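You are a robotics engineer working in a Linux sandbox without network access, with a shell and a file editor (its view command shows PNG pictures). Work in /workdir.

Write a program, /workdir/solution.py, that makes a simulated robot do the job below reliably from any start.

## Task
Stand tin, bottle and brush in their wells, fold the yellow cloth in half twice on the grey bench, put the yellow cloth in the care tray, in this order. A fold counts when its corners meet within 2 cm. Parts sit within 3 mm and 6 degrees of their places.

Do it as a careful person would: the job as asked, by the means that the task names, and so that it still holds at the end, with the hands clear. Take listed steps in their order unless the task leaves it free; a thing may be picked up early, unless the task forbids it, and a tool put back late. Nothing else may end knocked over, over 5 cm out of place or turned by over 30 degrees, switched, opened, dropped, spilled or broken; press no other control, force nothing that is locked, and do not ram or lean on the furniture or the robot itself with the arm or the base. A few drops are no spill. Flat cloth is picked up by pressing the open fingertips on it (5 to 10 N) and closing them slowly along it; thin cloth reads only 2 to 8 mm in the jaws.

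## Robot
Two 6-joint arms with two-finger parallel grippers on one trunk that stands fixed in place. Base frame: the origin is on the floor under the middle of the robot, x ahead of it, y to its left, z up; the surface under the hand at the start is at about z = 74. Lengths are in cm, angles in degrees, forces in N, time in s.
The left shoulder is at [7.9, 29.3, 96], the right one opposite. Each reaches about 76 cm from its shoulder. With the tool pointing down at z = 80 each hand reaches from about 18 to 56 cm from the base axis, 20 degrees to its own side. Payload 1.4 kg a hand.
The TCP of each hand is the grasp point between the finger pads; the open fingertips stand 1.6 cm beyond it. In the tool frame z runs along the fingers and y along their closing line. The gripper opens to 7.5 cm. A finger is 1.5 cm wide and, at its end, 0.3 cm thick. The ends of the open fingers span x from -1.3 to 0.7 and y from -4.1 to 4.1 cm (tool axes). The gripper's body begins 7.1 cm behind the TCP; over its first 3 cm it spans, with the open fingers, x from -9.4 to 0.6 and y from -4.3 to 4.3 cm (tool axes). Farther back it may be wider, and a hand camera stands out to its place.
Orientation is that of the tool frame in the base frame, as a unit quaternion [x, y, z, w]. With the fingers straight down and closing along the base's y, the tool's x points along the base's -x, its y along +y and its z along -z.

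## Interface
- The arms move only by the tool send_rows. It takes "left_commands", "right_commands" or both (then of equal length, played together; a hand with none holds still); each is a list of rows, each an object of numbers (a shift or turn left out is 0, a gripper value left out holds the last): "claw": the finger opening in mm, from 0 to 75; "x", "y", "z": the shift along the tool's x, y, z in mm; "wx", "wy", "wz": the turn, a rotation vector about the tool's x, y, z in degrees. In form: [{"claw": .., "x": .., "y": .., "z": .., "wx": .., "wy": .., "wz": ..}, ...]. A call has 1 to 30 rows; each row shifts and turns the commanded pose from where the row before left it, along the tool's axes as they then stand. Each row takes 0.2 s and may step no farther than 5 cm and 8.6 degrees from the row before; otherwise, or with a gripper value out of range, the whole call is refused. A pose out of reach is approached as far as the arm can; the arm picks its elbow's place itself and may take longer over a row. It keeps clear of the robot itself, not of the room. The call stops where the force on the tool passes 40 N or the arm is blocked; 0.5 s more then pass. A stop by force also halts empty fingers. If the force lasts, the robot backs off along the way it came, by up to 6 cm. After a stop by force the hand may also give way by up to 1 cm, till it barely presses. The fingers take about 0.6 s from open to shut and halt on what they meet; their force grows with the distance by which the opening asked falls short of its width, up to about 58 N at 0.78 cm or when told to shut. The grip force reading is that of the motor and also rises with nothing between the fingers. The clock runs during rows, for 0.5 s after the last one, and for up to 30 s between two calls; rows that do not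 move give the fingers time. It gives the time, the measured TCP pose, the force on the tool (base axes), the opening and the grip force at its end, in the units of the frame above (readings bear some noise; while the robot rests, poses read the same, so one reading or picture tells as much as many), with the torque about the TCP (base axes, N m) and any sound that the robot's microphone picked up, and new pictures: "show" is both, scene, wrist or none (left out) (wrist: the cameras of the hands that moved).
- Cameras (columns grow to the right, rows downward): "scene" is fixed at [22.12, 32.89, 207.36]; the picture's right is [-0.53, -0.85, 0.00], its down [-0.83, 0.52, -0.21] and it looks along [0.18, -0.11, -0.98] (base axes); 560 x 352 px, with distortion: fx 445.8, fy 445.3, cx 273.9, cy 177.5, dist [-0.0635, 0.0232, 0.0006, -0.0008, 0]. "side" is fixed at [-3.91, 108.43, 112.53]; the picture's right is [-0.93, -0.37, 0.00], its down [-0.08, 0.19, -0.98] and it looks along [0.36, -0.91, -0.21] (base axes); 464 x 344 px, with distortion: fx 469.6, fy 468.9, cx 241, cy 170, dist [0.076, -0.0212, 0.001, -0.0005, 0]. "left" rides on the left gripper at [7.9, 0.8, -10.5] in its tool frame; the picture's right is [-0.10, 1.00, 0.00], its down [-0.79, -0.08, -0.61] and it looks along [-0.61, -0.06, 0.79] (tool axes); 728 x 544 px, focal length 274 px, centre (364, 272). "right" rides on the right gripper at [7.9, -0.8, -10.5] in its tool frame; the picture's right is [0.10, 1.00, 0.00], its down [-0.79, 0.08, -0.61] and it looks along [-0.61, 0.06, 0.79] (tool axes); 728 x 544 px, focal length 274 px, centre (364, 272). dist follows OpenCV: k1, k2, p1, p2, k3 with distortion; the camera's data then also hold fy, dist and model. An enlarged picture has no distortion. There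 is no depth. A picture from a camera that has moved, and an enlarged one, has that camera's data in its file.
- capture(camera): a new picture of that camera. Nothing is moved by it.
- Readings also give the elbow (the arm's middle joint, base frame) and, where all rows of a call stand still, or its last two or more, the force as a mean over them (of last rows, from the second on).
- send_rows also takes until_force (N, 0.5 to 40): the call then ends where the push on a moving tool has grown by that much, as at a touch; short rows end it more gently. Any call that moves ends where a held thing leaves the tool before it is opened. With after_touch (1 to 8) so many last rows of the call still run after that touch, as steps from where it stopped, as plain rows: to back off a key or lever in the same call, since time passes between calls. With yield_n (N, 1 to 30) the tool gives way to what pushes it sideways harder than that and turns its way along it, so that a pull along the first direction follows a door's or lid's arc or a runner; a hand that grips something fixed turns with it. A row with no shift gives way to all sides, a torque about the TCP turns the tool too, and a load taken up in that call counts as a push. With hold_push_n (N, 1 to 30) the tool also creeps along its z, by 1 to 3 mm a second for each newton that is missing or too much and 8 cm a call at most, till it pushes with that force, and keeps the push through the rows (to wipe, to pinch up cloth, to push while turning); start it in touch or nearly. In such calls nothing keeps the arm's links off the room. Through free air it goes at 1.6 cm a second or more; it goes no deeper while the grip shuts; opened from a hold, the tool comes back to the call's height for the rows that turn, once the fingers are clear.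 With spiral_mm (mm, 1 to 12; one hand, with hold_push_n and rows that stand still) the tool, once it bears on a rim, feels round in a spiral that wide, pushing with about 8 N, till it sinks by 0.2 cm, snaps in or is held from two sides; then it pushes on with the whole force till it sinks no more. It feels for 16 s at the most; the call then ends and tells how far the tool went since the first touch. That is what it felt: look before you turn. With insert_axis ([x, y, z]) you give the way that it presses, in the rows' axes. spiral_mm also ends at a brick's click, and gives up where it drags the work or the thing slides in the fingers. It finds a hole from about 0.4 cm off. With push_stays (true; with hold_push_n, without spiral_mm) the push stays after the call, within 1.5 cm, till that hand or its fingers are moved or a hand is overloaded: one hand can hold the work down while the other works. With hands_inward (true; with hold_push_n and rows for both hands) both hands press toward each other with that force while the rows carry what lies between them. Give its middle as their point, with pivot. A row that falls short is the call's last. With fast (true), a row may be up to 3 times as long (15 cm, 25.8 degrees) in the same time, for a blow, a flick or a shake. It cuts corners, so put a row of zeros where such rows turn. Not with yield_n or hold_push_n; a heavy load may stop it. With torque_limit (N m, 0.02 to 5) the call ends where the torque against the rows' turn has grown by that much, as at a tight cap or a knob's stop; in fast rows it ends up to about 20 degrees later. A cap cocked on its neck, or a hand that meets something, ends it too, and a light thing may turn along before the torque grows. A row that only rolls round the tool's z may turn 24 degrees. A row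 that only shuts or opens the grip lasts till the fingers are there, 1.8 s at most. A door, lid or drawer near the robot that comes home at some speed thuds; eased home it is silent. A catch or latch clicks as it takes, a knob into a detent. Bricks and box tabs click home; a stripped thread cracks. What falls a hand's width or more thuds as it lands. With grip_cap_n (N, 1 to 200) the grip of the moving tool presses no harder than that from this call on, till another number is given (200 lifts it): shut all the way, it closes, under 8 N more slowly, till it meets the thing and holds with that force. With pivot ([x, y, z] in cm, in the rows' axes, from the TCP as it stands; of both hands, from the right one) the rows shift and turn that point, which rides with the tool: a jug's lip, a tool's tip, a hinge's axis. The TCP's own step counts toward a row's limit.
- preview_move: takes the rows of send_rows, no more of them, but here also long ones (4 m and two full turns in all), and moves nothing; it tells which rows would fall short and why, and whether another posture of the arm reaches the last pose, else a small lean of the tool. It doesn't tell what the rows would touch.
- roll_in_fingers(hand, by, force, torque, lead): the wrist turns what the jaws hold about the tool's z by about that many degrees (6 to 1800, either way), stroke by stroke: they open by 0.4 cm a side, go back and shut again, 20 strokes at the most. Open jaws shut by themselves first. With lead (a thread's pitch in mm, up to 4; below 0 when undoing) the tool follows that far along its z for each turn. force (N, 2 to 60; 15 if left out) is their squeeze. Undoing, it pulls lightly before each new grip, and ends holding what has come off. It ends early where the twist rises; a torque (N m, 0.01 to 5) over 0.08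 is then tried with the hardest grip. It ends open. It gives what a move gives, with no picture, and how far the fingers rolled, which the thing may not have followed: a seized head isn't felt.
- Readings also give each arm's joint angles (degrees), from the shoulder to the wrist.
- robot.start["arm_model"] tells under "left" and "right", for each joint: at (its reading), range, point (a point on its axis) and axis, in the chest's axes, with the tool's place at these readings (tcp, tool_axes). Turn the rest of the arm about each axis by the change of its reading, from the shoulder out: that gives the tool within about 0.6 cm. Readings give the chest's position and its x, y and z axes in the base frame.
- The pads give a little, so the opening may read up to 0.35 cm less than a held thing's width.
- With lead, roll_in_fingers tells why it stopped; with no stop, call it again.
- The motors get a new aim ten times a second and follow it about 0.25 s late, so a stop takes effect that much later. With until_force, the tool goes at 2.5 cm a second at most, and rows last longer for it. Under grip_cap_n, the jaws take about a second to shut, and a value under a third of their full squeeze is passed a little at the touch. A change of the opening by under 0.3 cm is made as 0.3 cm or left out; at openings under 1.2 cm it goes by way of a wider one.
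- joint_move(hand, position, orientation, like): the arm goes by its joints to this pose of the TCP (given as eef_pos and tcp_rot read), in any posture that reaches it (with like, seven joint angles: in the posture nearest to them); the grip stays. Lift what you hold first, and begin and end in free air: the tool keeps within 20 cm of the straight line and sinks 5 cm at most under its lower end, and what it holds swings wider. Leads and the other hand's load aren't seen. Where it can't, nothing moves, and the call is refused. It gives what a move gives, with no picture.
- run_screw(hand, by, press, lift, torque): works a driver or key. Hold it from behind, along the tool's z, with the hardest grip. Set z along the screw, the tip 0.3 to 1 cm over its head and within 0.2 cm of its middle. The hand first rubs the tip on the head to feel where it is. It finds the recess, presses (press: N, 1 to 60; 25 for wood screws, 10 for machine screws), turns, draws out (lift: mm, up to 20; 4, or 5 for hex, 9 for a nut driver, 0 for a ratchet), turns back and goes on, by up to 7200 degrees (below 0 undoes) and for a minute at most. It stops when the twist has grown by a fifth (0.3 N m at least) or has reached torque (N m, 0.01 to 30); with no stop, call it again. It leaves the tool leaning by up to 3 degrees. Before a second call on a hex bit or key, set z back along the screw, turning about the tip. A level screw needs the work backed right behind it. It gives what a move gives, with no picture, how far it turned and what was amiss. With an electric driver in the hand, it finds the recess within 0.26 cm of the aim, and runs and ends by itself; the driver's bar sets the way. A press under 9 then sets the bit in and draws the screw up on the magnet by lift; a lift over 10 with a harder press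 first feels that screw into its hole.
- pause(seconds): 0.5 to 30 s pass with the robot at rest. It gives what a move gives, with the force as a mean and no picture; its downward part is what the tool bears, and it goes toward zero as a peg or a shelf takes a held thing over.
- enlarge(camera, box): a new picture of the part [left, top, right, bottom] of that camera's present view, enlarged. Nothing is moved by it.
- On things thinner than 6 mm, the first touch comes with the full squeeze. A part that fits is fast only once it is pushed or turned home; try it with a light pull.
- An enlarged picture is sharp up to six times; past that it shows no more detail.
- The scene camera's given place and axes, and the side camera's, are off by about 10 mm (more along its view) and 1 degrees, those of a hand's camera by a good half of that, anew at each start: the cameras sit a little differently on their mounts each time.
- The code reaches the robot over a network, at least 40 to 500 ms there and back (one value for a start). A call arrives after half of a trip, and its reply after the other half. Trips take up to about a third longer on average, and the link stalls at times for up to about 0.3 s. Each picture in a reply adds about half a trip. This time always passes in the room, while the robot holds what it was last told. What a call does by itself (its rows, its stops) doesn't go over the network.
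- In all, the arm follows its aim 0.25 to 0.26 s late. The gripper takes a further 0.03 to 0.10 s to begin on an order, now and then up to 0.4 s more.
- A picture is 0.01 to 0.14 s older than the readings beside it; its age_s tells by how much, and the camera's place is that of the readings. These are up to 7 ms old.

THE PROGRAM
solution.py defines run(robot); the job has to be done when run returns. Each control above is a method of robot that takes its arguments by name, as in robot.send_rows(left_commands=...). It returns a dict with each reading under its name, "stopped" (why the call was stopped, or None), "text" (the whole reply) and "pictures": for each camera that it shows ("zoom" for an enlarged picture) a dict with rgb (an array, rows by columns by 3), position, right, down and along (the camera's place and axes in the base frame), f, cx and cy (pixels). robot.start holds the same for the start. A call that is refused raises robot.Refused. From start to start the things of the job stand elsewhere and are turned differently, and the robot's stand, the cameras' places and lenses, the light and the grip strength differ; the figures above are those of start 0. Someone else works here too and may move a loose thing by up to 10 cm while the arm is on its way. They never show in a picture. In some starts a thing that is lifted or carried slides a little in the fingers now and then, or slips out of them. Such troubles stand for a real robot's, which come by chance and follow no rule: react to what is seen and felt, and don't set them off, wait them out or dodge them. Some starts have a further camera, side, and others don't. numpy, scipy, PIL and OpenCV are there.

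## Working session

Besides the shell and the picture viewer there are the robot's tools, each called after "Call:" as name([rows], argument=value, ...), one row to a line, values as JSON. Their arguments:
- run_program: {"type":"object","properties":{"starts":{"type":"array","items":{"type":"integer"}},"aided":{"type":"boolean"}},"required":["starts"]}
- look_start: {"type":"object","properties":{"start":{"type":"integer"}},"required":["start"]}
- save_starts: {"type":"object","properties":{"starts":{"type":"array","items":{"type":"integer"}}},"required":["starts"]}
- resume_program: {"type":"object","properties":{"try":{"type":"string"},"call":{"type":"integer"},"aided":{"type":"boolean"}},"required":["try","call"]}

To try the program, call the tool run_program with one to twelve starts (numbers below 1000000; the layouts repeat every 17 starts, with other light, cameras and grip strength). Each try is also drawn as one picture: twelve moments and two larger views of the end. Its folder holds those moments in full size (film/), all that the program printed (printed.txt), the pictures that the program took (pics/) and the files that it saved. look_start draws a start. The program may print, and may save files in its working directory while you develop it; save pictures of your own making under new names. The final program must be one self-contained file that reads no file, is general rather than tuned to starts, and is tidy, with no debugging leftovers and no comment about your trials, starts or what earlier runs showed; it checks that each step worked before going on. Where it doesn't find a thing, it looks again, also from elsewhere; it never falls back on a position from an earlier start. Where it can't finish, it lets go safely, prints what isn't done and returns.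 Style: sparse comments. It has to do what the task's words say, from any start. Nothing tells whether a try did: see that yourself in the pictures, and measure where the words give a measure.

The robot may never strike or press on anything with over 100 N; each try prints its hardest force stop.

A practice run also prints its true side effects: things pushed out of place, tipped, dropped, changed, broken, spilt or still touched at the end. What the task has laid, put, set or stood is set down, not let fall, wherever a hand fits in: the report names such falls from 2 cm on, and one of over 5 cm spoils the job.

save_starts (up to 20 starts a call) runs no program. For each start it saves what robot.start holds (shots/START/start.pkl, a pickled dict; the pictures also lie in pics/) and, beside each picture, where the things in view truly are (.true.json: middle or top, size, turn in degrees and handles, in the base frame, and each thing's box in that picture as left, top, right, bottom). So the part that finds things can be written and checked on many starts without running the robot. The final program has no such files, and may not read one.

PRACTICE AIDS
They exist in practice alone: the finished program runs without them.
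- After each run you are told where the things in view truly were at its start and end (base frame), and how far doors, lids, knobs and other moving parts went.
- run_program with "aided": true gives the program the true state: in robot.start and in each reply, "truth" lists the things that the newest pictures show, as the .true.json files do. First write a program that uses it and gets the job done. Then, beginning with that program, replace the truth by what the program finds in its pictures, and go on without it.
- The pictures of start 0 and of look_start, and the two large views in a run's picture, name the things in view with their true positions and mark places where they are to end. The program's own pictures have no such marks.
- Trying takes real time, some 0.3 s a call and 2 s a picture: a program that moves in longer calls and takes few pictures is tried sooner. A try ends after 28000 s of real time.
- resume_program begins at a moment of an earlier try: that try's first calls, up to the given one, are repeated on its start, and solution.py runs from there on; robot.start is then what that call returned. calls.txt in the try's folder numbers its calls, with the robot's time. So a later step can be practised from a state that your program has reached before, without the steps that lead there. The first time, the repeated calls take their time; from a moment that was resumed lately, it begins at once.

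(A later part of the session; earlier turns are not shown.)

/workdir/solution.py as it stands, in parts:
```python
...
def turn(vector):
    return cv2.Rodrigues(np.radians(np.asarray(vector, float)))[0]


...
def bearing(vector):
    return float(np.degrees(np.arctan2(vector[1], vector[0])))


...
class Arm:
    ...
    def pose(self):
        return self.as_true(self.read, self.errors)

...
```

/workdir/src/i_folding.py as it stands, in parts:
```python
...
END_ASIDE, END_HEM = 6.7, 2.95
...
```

View /workdir/t.png

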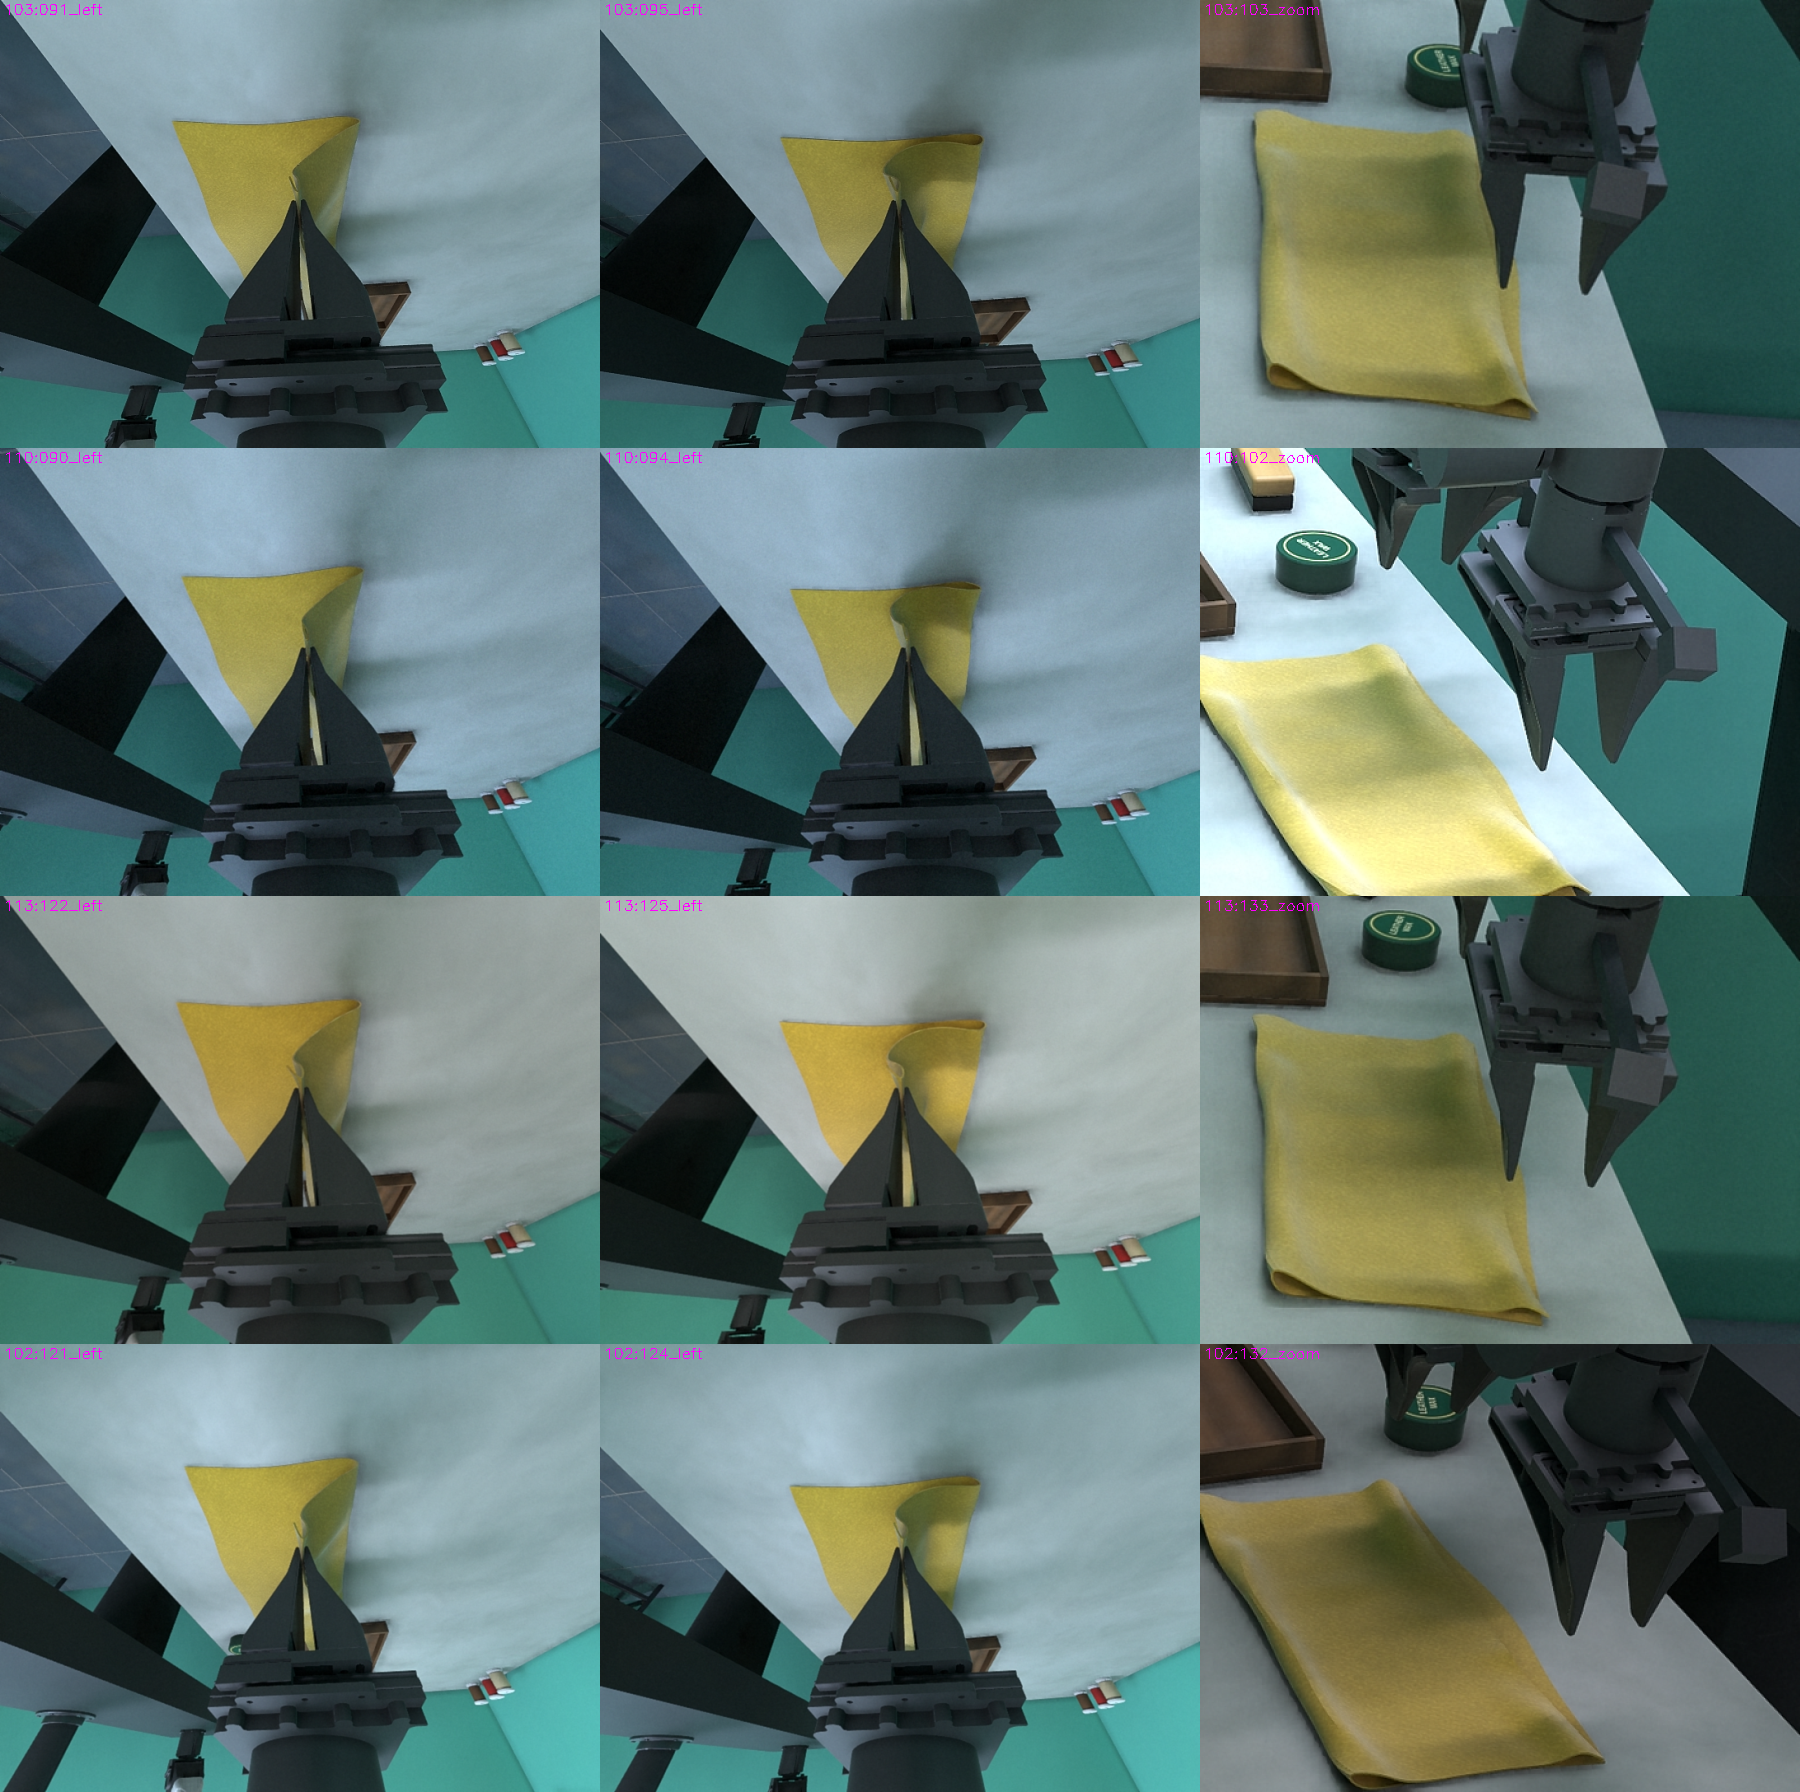

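```bash
cd /workdir; ls src; wc -l src/*; cat src/i_folding.py
```

```text
a_geometry.py
b_pictures.py
c_tray.py
d_arm.py
e_rig.py
f_parts.py
g_handling.py
h_cloth.py
i_folding.py
j_job.py
   108 src/a_geometry.py
   161 src/b_pictures.py
    77 src/c_tray.py
   216 src/d_arm.py
   213 src/e_rig.py
   223 src/f_parts.py
   416 src/g_handling.py
    88 src/h_cloth.py
   507 src/i_folding.py
    54 src/j_job.py
  2063 total
# ---------------------------------------------------------------- handling the cloth

AHEAD, LEFT = np.eye(3)[:2]
CLOTH_HELD, TAUT = 0.09, 0.5


class Press:
    """Hands that bear on the bench with a steady force."""

    def __init__(self, rig, poses, force):
        self.rig, self.poses, self.force = rig, dict(poses), force
        rig.move({arm: [shifted(pose, 1.3 * UP)] for arm, pose in poses.items()})
        rig.settle(list(poses), 0.15, 0.5, 3)
        rig.move({arm: [shifted(pose, 0.2 * UP)] for arm, pose in poses.items()}, step=0.5, rest=2)
        self.aims = {arm: arm.aim for arm in poses}
        for _ in range(7):
            if all(abs(force - arm.force[2]) < 1.3 for arm in poses):
                break
            self.adjust(0.0)
            rig.play({arm: [aim] * 3 for arm, aim in self.aims.items()})

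    def adjust(self, gain):
        """Corrects the force, and takes out a share of what the fingertips trail behind."""
        for arm, pose in self.poses.items():
            down = np.clip((self.force - arm.force[2]) / 14, -0.3, 0.35)
            # A leaning hand would skid forward as it is pressed down.
            back = -1.6 * down * (arm.force[2] > 2.0) * pose[:3, 2]
            aside = (back + gain * (tip_of(pose) - tip_of(arm.pose))) * [1, 1, 0]
            self.aims[arm] = shifted(self.aims[arm], aside - down * UP)

    def glide(self, shifts, shares, openings=None):
        aims = {arm: [shifted(self.aims[arm], share * shift) for share in shares] for arm, shift in shifts.items()}
        for arm, shift in shifts.items():
            self.aims[arm], self.poses[arm] = aims[arm][-1], shifted(self.poses[arm], shares[-1] * shift)
        self.rig.play(aims, None if openings is None else dict.fromkeys(aims, openings))

    def follow(self, paths):
        aims = {}
        for arm, path in paths.items():
            lead = self.aims[arm] @ inverse(arm.as_read(self.poses[arm]))
            aims[arm] = [lead @ arm.as_read(pose) for pose in path + path[-1:]]
            self.aims[arm], self.poses[arm] = aims[arm][-1], path[-1]
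        self.rig.play(aims)

    def anchor(self):
        self.poses = {arm: tip_pose(tip_of(arm.pose), pose[:3, :3]) for arm, pose in self.poses.items()}

    def shut(self, inward, lead=0.0):
        """Closes the fingers slowly: the inner ones stay, and the outer ones sweep in, led against their friction."""
        self.anchor()
        self.aims = {arm: shifted(self.aims[arm], lead * way) for arm, way in inward.items()}
        openings = np.arange(max(arm.opening for arm in inward) - 0.35, 1.25, -0.35)
        for first in range(0, len(openings), 5):
            part = list(openings[first:first + 5])
            self.adjust(0.7)
            self.glide({arm: 0.175 * (way - abs(self.poses[arm][2, 1]) * UP) for arm, way in inward.items()},
                       range(1, len(part) + 1), openings=part)
        self.adjust(0.7)
        self.rig.play({arm: [aim] * 4 for arm, aim in self.aims.items()}, dict.fromkeys(inward, [0]), grip_cap_n=200)

    def spread(self, inward, opening):
        """Opens the fingers slowly: the inner ones stay, and the outer ones draw the pinched cloth out flat."""
        self.anchor()
        openings = np.arange(1.3, opening + 0.1, 0.5)
        self.glide({arm: 0.5 * (abs(self.poses[arm][2, 1]) * UP - way) for arm, way in inward.items()},
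                   list(openings) + [opening] * 3, list(openings))

    def rise(self, height):
        self.anchor()
        for arm, pose in self.poses.items():
            arm.goal = arm.as_read(pose)
        self.rig.move({arm: [shifted(pose, height * UP)] for arm, pose in self.poses.items()}, step=0.8)


def hover(rig, poses, height, opening):
    """Brings empty hands above these poses."""
    for arm, pose in poses.items():
        change = change_of(arm.pose[:3, 3], pose @ inverse(arm.pose))
        if norm(change[3:5]) > 12 or norm(change[:3]) > 50:
            if tip_of(arm.pose)[2] < BENCH + 7:
                rig.move({arm: [raised(arm, arm.pose, 9)]})
            rig.jump(arm, raised(arm, pose, max(height, 14)))
    rig.move({arm: [raised(arm, pose, height)] for arm, pose in poses.items()}, opening=opening)


def look_at(rig, arm, points, yaw=0.0, lowest=14, opening=0):
    """Looks down on these points from as close by as shows them all."""
    middle, ahead = on_bench(np.mean(points, 0)), np.r_[heading(yaw), 0]
    inward = unit(on_bench(arm.foot) - middle)
    for height, lean, short, back in itertools.product(range(lowest, 30, 3), range(0, 31, 10), (0, 4, 8, 12), range(0, 21, 2)):
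        pose = tip_pose(middle + height * UP - back * ahead + short * inward, pointing(yaw, lean))
        right, down, along = apply(inverse(pose @ arm.camera_on_tool), points).T
        if (np.abs(right) < 1.25 * along).all() and (np.abs(down + 0.35 * along) < 0.6 * along).all() and arm.reaches(pose):
            hover(rig, {arm: pose}, height, opening)
            return rig.look(arm)
    raise Unfinished("the %s hand cannot look at the cloth" % arm.name)


def see_sheet(rig, arm, middle, length, width, ahead=0.0):
    """Finds the cloth near a place from above, as a sheet of about this size. Further views add what the fingers hide."""
    outline = np.zeros((0, 3))
    for spare, turned, opening in ((3, 0, 0), (3, 0, 7.4), (8, 20, 0), (8, -20, 7.4)):
        corners = np.mgrid[-1:2:2, -1:2:2, 0:1].reshape(3, -1).T * [width / 2 + spare, length / 2 + spare, 0]
        view = look_at(rig, arm, apply(flat(*middle[:2], ahead), corners), ahead + turned, opening=opening)
        outline = np.r_[outline, cloth_outline(view, 0.4)]
        if len(outline):
            sheet = Sheet(outline, ahead)
            if sheet.measures(length, width, 3.0):
                return sheet
            middle = sheet.middle
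    raise Unfinished("the cloth was not seen lying as it should")


def find_edge(rig, guess, outward, doubt, yaw):
    """A point on the bench's edge near a guess, seen by the left hand from afar and then from close by."""
    along = np.cross(UP, outward)
    for turned, height in ((0, 14), (15, 20), (-15, 17)):
        edge = bench_edge(look_at(rig, rig.left, [guess - doubt * outward, guess + doubt * outward], yaw + turned, height),
                          guess - 14 * along, guess + 14 * along, doubt)
        if edge:
            point = edge[0]
            close = bench_edge(look_at(rig, rig.left, [np.maximum(point, (26, 0, 0))], yaw, 5), point - 10 * along, point + 10 * along, 3.5)
            return (close or edge)[0]
    raise Unfinished("the bench's edge was not found")


def find_cloth(rig):
    """The open cloth, from the scene camera or else from the left hand."""
    for arm in rig.arms:
        park(rig, arm)
    for attempt in range(3):
        if attempt < 2:
            view = rig.overview(on_bench([48, 22]), 42 + 15 * attempt)
        else:
            view = look_at(rig, rig.left, [on_bench([20, 22]), on_bench([70, 22])])
        for outline in cloth_patches(view):
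            sheet = Sheet(outline)
            if sheet.length > 20 and sheet.measures(sheet.width, sheet.length, 6):
                return sheet
    raise Unfinished("the cloth was not found lying open")


def pressing_path(arm, points, angles):
    """Poses with the fingertips at these points, turned by these angles, that lean least to be in reach."""
    yaw = arm.toward(points.mean(0)) - angles.mean()
    for lean, turned in itertools.product(range(10, 41, 5), (0, -15, 15)):
        poses = [tip_pose(point, pointing(yaw + turned + angle, lean)) for point, angle in zip(points, angles)]
        if all(arm.reaches(pose, 0.6) for pose in (poses[0], poses[len(poses) // 2], poses[-1])):
            return poses
    return None


def steer_cloth(rig, sheet, middle, angle):
    """Turns the open cloth and slides it toward this middle, between two fingertips that keep it taut."""
    shares = np.linspace(0, 1, 4 * int(max(abs(angle) / 11, norm(middle - sheet.middle) / 3) + 1) + 1)
    # While the cloth lies askew, its corners need more room.
    askew = np.abs(np.sin(2 * np.radians(bearing(sheet.far) + shares * angle)))
    middles = middle + askew[:, None] * np.array([1.5, 3.5, 0])
    middles += (sheet.middle - middles[0]) * (1 - shares[:, None]) ** 1.5
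    for radius, apart, spoke in itertools.product((13, 10), (180, 160, 140), (70, 60, 80, 50, 90, 40, 100)):
        paths = {}
        for arm, first in zip(rig.arms, (spoke + 90 - apart / 2, spoke + 90 + apart / 2)):
            spokes = np.c_[heading(first + (shares - 0.5) * angle).T, 0 * shares]
            paths[arm] = pressing_path(arm, middles + (radius + TAUT * shares[:, None]) * spokes, shares * angle)
        if all(paths.values()):
            break
    else:
        raise Unfinished("the cloth lies out of reach")
    slide_along(rig, paths, 6)


def slide_along(rig, paths, rise, opening=0, force=4):
    """Slides the fingertips along these paths with a light push, and lifts them."""
    poses = {arm: path[0] for arm, path in paths.items()}
    hover(rig, poses, 3, opening)
    press = Press(rig, poses, force)
    for first in range(1, len(paths[rig.left]) + 1, 4):
        press.adjust(0.5)
        press.follow({arm: (path[first:first + 4] + path[-1:] * 3)[:4] for arm, path in paths.items()})
    press.rise(rise)


def square_cloth(rig, middle):
    """Brings the open cloth square to the robot around this middle."""
    for attempt in range(6):
        sheet = find_cloth(rig)
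        if abs(bearing(sheet.far)) < 5 + attempt and norm(sheet.middle - middle) < 3 + attempt / 2:
            return sheet
        steer_cloth(rig, sheet, middle, -bearing(sheet.far))
    return find_cloth(rig)


def scoop_pose(arm, edge, inward, yaw, depth, thickness, leans):
    """One fingertip on the bench just outside an edge of the cloth, and the other this deep on the cloth."""
    middle = on_bench(edge, thickness / 2) + (depth - 0.7) / 2 * inward
    tilt = turn(np.degrees(thickness / (depth + 0.7)) * np.cross(inward, UP))
    for margin, lean in itertools.product((1.0, 0.4), leans):
        pose = tip_pose(middle, tilt @ pointing(yaw, lean))
        if all(arm.reaches(shifted(pose, ahead * inward + height * UP), margin) for ahead in (0, 2) for height in (-0.5, 4)):
            return pose
    raise Unfinished("the cloth is out of the %s arm's reach" % arm.name)


def let_cloth_go(rig, inward, opening=4.0):
    """Opens the outer fingers, which lays the held edge out flat, and lifts the hands."""
    openings = [1.3] + list(np.arange(1.8, opening + 0.1, 0.5))
    widths = openings + openings[-1:] * 3
    rig.play({arm: [shifted(arm.aim, -width / 2 * way) for width in widths] for arm, way in inward.items()},
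             dict.fromkeys(inward, openings))
    paths = {}
    for arm, way in inward.items():
        pose = shifted(arm.as_true(arm.goal, arm.errors), -opening / 2 * way)
        arm.goal, paths[arm] = arm.as_read(pose), [raised(arm, shifted(pose, -1.5 * way), 8)]
    rig.move(paths, step=1.0)


# ---------------------------------------------------------------- the first fold

CORNER_INSET, CORNER_DEPTH = 2.3, 3.7
# How far the cloth's edge ends up beyond the fingers that held it.
HEM = {"left": 3.75, "right": 3.25}


def take_corners(rig, corners):
    """Pinches up the cloth's near corners with hands that face each other. Returns their poses, or None."""
    def scoops():
        across = unit(corners[rig.left] - corners[rig.right])
        inward = np.cross(across, UP)
        return inward, {arm: scoop_pose(arm, corner - arm.side * CORNER_INSET * across, inward, bearing(-arm.side * across),
                                        CORNER_DEPTH, 0.12, (10, 15, 20, 25, 30, 35, 5, 0)) for arm, corner in corners.items()}

    inward, poses = scoops()
    hover(rig, poses, 5, CORNER_DEPTH + 0.7)
    for arm in rig.arms:
        corners[arm] = cloth_corner(rig.look(arm), corners[arm], unit(arm.side * np.cross(UP, inward) - inward), 5)
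        if corners[arm] is None:
            return None
    inward, poses = scoops()
    press = Press(rig, poses, 7)
    press.shut(dict.fromkeys(rig.arms, inward))
    press.rise(4)
    if min(arm.opening for arm in rig.arms) > CLOTH_HELD:
        return press.poses
    rig.move({arm: [shifted(pose, 1.2 * UP)] for arm, pose in press.poses.items()})
    let_cloth_go(rig, dict.fromkeys(rig.arms, inward))
    return None


def lay_in_two(rig, poses, place, size):
    """Lets the cloth hang, lays its lower half from this place on, and brings the held half back over it.

    Returns the middle of the strip, or None if the cloth had to be laid out open again.
    """
    line = tip_of(poses[rig.left]) - tip_of(poses[rig.right])
    span, drop = norm(line[:2]), size - CORNER_DEPTH + 0.7
    rotations = {arm: turn([0, 0, 90 - bearing(line)]) @ pose[:3, :3] for arm, pose in poses.items()}

    def follow(way, path, **options):
        rig.move({arm: [carried(arm, rotations[arm], points[arm] + out * way + height * UP) for out, height in path]
                  for arm in rig.arms}, **options)

    points = {arm: place + arm.side * span / 2 * LEFT for arm in rig.arms}
    rig.move({arm: [raised(arm, shifted(pose, 5 * AHEAD), 15)] for arm, pose in poses.items()}, step=1.5, rest=0)
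    follow(AHEAD, [(3.5, 26), (-5, drop + 2.8)], step=1.2, rest=10)
    # The lower edge is trailed along the bench at first, so that its corners cannot tuck under.
    follow(AHEAD, [(-3, drop + 0.8), (6.5, drop - 3), (17.5, drop - 13.5)], step=1.0, rest=0)
    corners = {arm: place + arm.side * size / 2 * LEFT for arm in rig.arms}
    way, seen = AHEAD, set()
    for stop, radius in (((10, 10.5), 7), ((5, 6.8), 3)):
        follow(way, [stop], step=1.0)
        for arm in rig.arms:
            corner = cloth_corner(rig.look(arm), corners[arm], unit(arm.side * LEFT - AHEAD), radius if arm in seen else 7)
            if corner is not None:
                corners[arm] = corner
                seen.add(arm)
        across, middle = unit(corners[rig.left] - corners[rig.right]), sum(corners.values()) / 2
        way = np.cross(across, UP)
        points = {arm: middle + (arm.side * (span + 0.3) / 2 + 0.4) * across + HEM[arm.name] * way for arm in rig.arms}
    if len(seen) < 2 or min(arm.opening for arm in rig.arms) < CLOTH_HELD:
        follow(AHEAD, [(15, 11), (drop - 5, 4), (drop - 2.5, 1.8)], step=1.2)
        let_cloth_go(rig, dict.fromkeys(rig.arms, -AHEAD))
        return None
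    follow(way, [(2.5, 4.7), (0.5, 3.6), (0, 3.0)], step=1.0)
    rig.settle(rig.arms, 0.15, 1.0, 2)
    let_cloth_go(rig, dict.fromkeys(rig.arms, way), CORNER_DEPTH + 0.3)
    return middle + size / 4 * way


def fold_once(rig, place):
    """Folds the open cloth so that its edges meet at this place. Returns the strip."""
    for attempt in range(4):
        sheet = square_cloth(rig, place + 12.5 * AHEAD)
        size = max(sheet.length, sheet.width)
        poses = take_corners(rig, dict(zip(rig.arms, sheet.corners)))
        middle = None if poses is None else lay_in_two(rig, poses, place, size)
        if middle is not None:
            park(rig, rig.right)
            return see_sheet(rig, rig.left, middle, size, size / 2)
    raise Unfinished("the cloth could not be folded once")


# ---------------------------------------------------------------- the second fold

STRIP_BEARING = 12
# Where the strip's end is pinched, from its left corner, and where the fingers let it go, from the corner that it is to meet.
END_INSET, END_DEPTH = 7.2, 4.2
END_ASIDE, END_HEM = 6.7, 2.95


def pat(rig, arm, points):
    """Presses wrinkles flat at these points with the shut fingertips."""
    poses = [carried(arm, pointing(arm.toward(point)), on_bench(point, 0.25)) for point in points]
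    hover(rig, {arm: poses[0]}, 4, 0)
    for pose in poses:
        rig.move({arm: [shifted(pose, 2.5 * UP)]})
        rig.settle([arm], 0.25, 1.0, 1)
        rig.move({arm: [shifted(pose, height * UP) for height in (-0.6, -0.6, -0.6, 2.5)]}, step=0.7, rest=0)
    rig.move({arm: [shifted(poses[-1], 6 * UP)]}, rest=0)


def turning_places(sheet, middle, angle):
    """The shares and places of a sheet that turns by this angle, going ahead early and sideways late to this middle."""
    shares = np.linspace(0, 1, 4 * int(max(abs(angle) / 11, norm(middle - sheet.middle) / 3) + 1) + 1)
    shifts = (middle - sheet.middle)[:2] * np.c_[1 - (1 - shares) ** 2, shares ** 2]
    return [(share, flat(*sheet.middle[:2] + shift, bearing(sheet.far) + share * angle)) for share, shift in zip(shares, shifts)]


def turn_strip(rig, strip, middle, angle):
    """Turns the strip clockwise and slides it to this middle, with a fingertip near each end."""
    paths = {arm: [carried(arm, pointing(yaw + part * share * angle, 25), apply(place, [ahead, arm.side * (11.5 + TAUT * share), 0]))
                   for share, place in turning_places(strip, middle, angle)]
             for arm, ahead, yaw, part in ((rig.left, 1.5, 20, 0.8), (rig.right, -1.5, 95, 0.5))}
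    slide_along(rig, paths, 2)
    rig.move({rig.right: [shifted(rig.right.pose, 6 * UP - 12 * LEFT)]}, rest=0)


def take_end(rig, strip):
    """Pinches up the middle of the strip's near end with the left hand. Returns the hand's pose, or None."""
    arm, way, edge = rig.left, strip.far, strip.corners[0] + END_INSET * strip.right

    def scoop():
        return scoop_pose(arm, edge, way, bearing(strip.right), END_DEPTH, 0.25, (15, 10, 20, 5, 25, 0, 30, 35))

    for aside, height in ((0, 5), (2, 7)):
        hover(rig, {arm: shifted(scoop(), -aside * strip.right)}, height, END_DEPTH + 0.7)
        view = rig.look(arm)
        corner = cloth_corner(view, strip.corners[0], -unit(strip.right + way), 5)
        side = fit_side(cloth_outline(view), edge - 4 * strip.right, edge + 3 * strip.right, 2.5)
        if corner is not None and side is not None:
            break
    else:
        return None
    edge = crossing(side, (corner + END_INSET * strip.right, way))
    press = Press(rig, {arm: scoop()}, 11)
    press.shut({arm: way})
    press.rise(4)
    if arm.opening > CLOTH_HELD:
        return press.poses[arm]
    let_cloth_go(rig, {arm: way})
    return None


def far_end(view, corner, way, width):
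    """The far left corner and the direction of the lying strip, or None. The corner itself need not be in view."""
    across = np.cross(UP, way)
    right = cloth_corner(view, corner - width * across, unit(way - across), 9)
    side = None if right is None else fit_side(cloth_outline(view), right + across, right + 14 * across, 3.5)
    if side is None:
        return None
    across, way = side[1], np.cross(side[1], UP)
    corner = crossing(side, (right + width * across, way)) + 0.3 * way
    left = cloth_corner(view, corner, unit(way + across), 3)
    return corner if left is None else left, way


def fold_over(rig, pose, strip, nearest):
    """Draws the strip back by its held end, and lays that end on the other. Returns the open corner and its direction, or None."""
    arm, way = rig.left, strip.far
    corner = strip.corners[3] - (max(tip_of(pose)[0] - nearest, 0) / way[0] + 1.0) * way

    def follow(path, **options):
        across = np.cross(UP, way)
        rotation = turn([0, 0, bearing(way) - bearing(strip.far)]) @ pose[:3, :3]
        rig.move({arm: [carried(arm, turn(roll * across) @ rotation, corner - END_ASIDE * across - short * way + height * UP)
                        for short, height, roll in path]}, **options)

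    follow([(strip.width - END_DEPTH - 1.2, 6, 0), (17, 7.5, 6)], step=1.2, rest=0)
    for stop in ((12, 7.5, 14), (END_HEM + 3.5, 5.5, 20)):
        follow([stop], step=1.0)
        # Seen from the side, the rounded crease makes the strip look wider.
        corner, way = far_end(rig.look(arm), corner, way, strip.width / 2 + 1.3) or (corner, way)
    if arm.opening < CLOTH_HELD:
        return None
    follow([(END_HEM + 1.2, 3.0, 20), (END_HEM, 2.0, 20)], step=1.0)
    rig.settle([arm], 0.15, 1.0, 2)
    rig.grip([arm], [1.3, 1.8, 1.8])
    follow([(END_HEM - 1.3, 2.0, 0)], step=1.0, opening=3.5, rest=4)
    # The inner finger tips the standing hem over as it leaves.
    follow([(0, 1.1, 0), (-2, 1.1, 0), (-2.5, 6, 0)], step=0.7)
    return corner, way


def smooth_hem(rig, point, way):
    """Pins the stack at this point with one finger, and strokes the hem flat with the other."""
    arm = rig.left
    pose = carried(arm, turn(-3 * np.cross(UP, way)) @ pointing(bearing(way) - 90, 15), on_bench(point, 0.4))
    hover(rig, {arm: pose}, 4, 0)
    press = Press(rig, {arm: pose}, 5)
    press.spread({arm: -way}, 6.0)
    press.rise(5)


def fold_again(rig, strip, place):
    """Turns the strip to point ahead from this place, and folds it in half. Returns the stack."""
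    length, width = strip.length, strip.width
    pat(rig, rig.left, [strip.corners[k] + 2.3 * strip.far + aside * strip.right for k, aside in ((1, -2), (0, 2))])
    middle = place + 16.5 * np.r_[heading(STRIP_BEARING), 0]
    turn_strip(rig, strip, middle, STRIP_BEARING - 90 - bearing(strip.far))
    park(rig, rig.right)
    for attempt in range(4):
        strip = Sheet(see_sheet(rig, rig.left, middle, length, width, STRIP_BEARING - 90).outline, STRIP_BEARING)
        pose = take_end(rig, strip)
        laid = None if pose is None else fold_over(rig, pose, strip, max(place[0] - 10.5, 21))
        if laid is not None:
            corner, way = laid
            right = np.cross(way, UP)
            smooth_hem(rig, corner + 2.5 * right - 4.0 * way, way)
            return see_sheet(rig, rig.left, corner + width / 2 * (right - way), width, length / 2, bearing(way))
        middle = strip.middle
    raise Unfinished("the cloth could not be folded a second time")


# ---------------------------------------------------------------- laying the cloth in the tray

TIP_DEPTH = 4.5


def turn_stack(rig, stack, middle, angle):
    """Turns the stack under the open fingertips of the left hand, and slides it to this middle."""
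    arm, places = rig.left, turning_places(stack, middle, angle)
    yaw = arm.toward(middle) - angle / 2
    for lean in range(0, 31, 5):
        path = [tip_pose(apply(place, 0.5 * UP), pointing(yaw + share * angle, lean)) for share, place in places]
        if all(arm.reaches(pose, 0.6) for pose in path):
            return slide_along(rig, {arm: path}, 4, 7.4, 6)
    raise Unfinished("the folded cloth lies out of reach")


def take_tip(rig, arm, stack):
    """Pinches up the stack's far right corner. Returns whether it is held."""
    corner, inward = stack.corners[2], -unit(stack.right + stack.far)

    def scoop():
        return scoop_pose(arm, corner, inward, bearing(inward) - 90, TIP_DEPTH, 0.3, range(0, 41, 5))

    hover(rig, {arm: scoop()}, 6, TIP_DEPTH + 0.7)
    rig.settle([arm], 0.2, 0.7, 2)
    outline = cloth_outline(rig.look(arm), 0.4)
    near = outline[np.linalg.norm(outline - corner, axis=1) < 3.5]
    if len(near) > 15:
        corner = corner + ((near - corner) @ inward).min() * inward
    press = Press(rig, {arm: scoop()}, 11)
    press.shut({arm: inward}, 0.7)
    press.rise(2.5)
    if arm.opening < CLOTH_HELD:
        let_cloth_go(rig, {arm: inward})
        return False
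    return True


def lay_in_tray(rig, stack, place):
    """Tows the stack over the rim by the corner in which its creases meet, and lays it down in the bay."""
    arm, size = rig.right, (stack.length + stack.width) / 2
    turn_stack(rig, stack, place, 90 - bearing(stack.far))
    find_tray_again(rig)
    for attempt in range(3):
        stack = see_sheet(rig, arm, place, size, size)
        if take_tip(rig, arm, stack):
            break
    else:
        raise Unfinished("the folded cloth could not be picked up")
    change = rig.tray @ flat(*CLOTH_BAY, 0, 0) @ inverse(flat(*stack.middle[:2], bearing(stack.far)))
    end = apply(change, on_bench(tip_of(arm.pose))) + rig.tray[:3, :3] @ [-0.4, -1.3, TRAY_FLOOR]
    rotation, way = change[:3, :3] @ pointing(bearing(arm.pose[:3, 1]) - 90, 10), unit(rig.tray[:3, 0] - rig.tray[:3, 1])
    rig.move({arm: [raised(arm, shifted(arm.pose, 0.5 * way), 4.5)]}, step=1.0, rest=0)
    rig.move({arm: [carried(arm, rotation, end - back * turn([0, 0, 15]) @ way + height * UP)
                    for back, height in ((13, 4.5), (4, 4.2), (1.5, 3.2), (0, 1.8))]}, step=1.2)
    rig.settle([arm], 0.2, 1.0, 2)
    rig.grip([arm], [1.5, 2.5, 3, 3])
    rig.move({arm: [raised(arm, shifted(arm.pose, 0.5 * way), 14)]}, step=1.2)


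def is_in_tray(rig):
    middle = apply(rig.tray, np.r_[CLOTH_BAY, 0])
    view = look_at(rig, rig.right, apply(flat(*middle[:2]), np.mgrid[-11:12:22, -11:12:22, 0:1].reshape(3, -1).T))
    tray = tray_in(rig, view, rim_edges)
    outline = apply(inverse(rig.tray if tray is None else tray), cloth_outline(view, 1.2))
    return len(outline) > 100 and (np.abs(outline[:, :2] - CLOTH_BAY) < 11).all()


def free_corner(rig):
    """The near right corner of the free part of the bench, between its edge and the tray."""
    near = find_edge(rig, on_bench([27, 22]), -AHEAD, 12, -70)[0]
    rim = apply(rig.tray, rectangle(TRAY_HALF, 2)[0] @ np.eye(3)[:2])[:, 1].max()
    return on_bench([max(near, 26), max(rim, -7)])
```

```bash
cd /workdir; cat src/j_job.py; cat dev/build.sh
```

```text
# ---------------------------------------------------------------- the job

STEPS = ["stand the tin in its well", "stand the bottle in its well", "stand the brush in its well",
         "fold the cloth once", "fold the cloth a second time", "put the cloth in the tray"]


def work(rig):
    """Does the steps in their order, and yields after each."""
    locate_tray(rig)
    for arm in rig.arms:
        survey(rig, arm)
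    for part in rig.parts:
        stand_in_well(rig, part)
        yield
    rise_clear(rig, rig.right)
    park(rig, rig.right)
    corner = free_corner(rig)
    strip = fold_once(rig, corner + [7.5, 19, 0])
    yield
    stack = fold_again(rig, strip, corner + [3, 11.5, 0])
    yield
    lay_in_tray(rig, stack, corner + [13, 12, 0])
    if not is_in_tray(rig):
        raise Unfinished("the cloth does not lie within the tray")
    yield


def withdraw(rig):
    """Sets down whatever a hand still holds, and takes the hands clear."""
    for arm in rig.arms:
        if arm.squeezing and arm.opening > CLOTH_HELD:
            point = on_bench(tip_of(arm.pose))
            point[1] = min(point[1], 30)
            height = tip_of(arm.pose)[2] - BENCH
            rig.move({arm: [carried(arm, arm.pose[:3, :3], point + z * UP) for z in (height, 1.2)]}, step=0.5, until_force=8)
            rig.grip([arm], [arm.opening + 1.5] * 4)
        if tip_of(arm.pose)[2] < BENCH + SAFE_HEIGHT:
            rig.move({arm: [raised(arm, arm.pose, SAFE_HEIGHT + 2)]}, step=1.2)
        park(rig, arm)


def run(robot):
    rig, done = Rig(robot), 0
    try:
        for _ in work(rig):
            done += 1
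    except (Unfinished, robot.Refused) as reason:
        print("Not done: %s (%s)." % (", ".join(STEPS[done:]), reason))
    else:
        print("All steps are done.")
    try:
        withdraw(rig)
    except (Unfinished, robot.Refused) as reason:
        print("The hands could not be taken clear (%s)." % reason)
#!/bin/bash
# usage: build.sh [extra dev file]
cd /workdir; cat src/*.py > solution.py
for f in "$@"; do cat $f >> solution.py; done
```

```bash
cd /workdir; cp -r src bak/src_v
python3 - <<'E'
import re
p='src/i_folding.py'
s=open(p).read()
s=s.replace('END_ASIDE, END_HEM = 6.7, 2.95','END_ASIDE, END_HEM, END_TURN = 7.1, 2.75, -3')
s=s.replace('HEM = {"left": 3.75, "right": 3.25}','HEM = {"left": 3.85, "right": 3.25}')
s=s.replace('rotation = turn([0, 0, bearing(way) - bearing(strip.far)]) @ pose[:3, :3]','rotation = turn([0, 0, bearing(way) - bearing(strip.far) + END_TURN]) @ pose[:3, :3]')
open(p,'w').write(s)
E
dev/build.sh; python3 dev/undef.py; python3 -c "import ast;ast.parse(open('solution.py').read())"; awk 'length>140' solution.py | wc -l; tail -5 solution.py
```

```text
unused local where colours
unused local piece hand_blocks
unused local finger hand_points
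unused local angles arc_to
unused local to_tray add_sighting
unused local pose move
unused local passed move
unused local attempt locate_tray
unused local attempt survey
unused local normals block_skin
unused local one block_skin
unused local area block_skin
unused local outline hull
unused local scale fit
unused local index search
unused local labels patches
unused local steps seen_near
unused local attempt carry
unused local attempt stand_in_well
unused local sides __init__
unused local lead follow
unused local yaw pressing_path
unused local lean pressing_path
unused local turned pressing_path
unused local first slide_along
unused local widths let_cloth_go
unused local span lay_in_two
unused local attempt fold_once
unused local ahead turn_strip
unused local yaw turn_strip
unused local part turn_strip
unused local across follow
unused local rotation follow
unused local attempt fold_again
unused local yaw turn_stack
unused local lean turn_stack
unused local attempt lay_in_tray
unused local end lay_in_tray
unused local rotation lay_in_tray
unused globals ['run']
stored never read set()
max line 140
0
        print("All steps are done.")
    try:
        withdraw(rig)
    except (Unfinished, robot.Refused) as reason:
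        print("The hands could not be taken clear (%s)." % reason)
```

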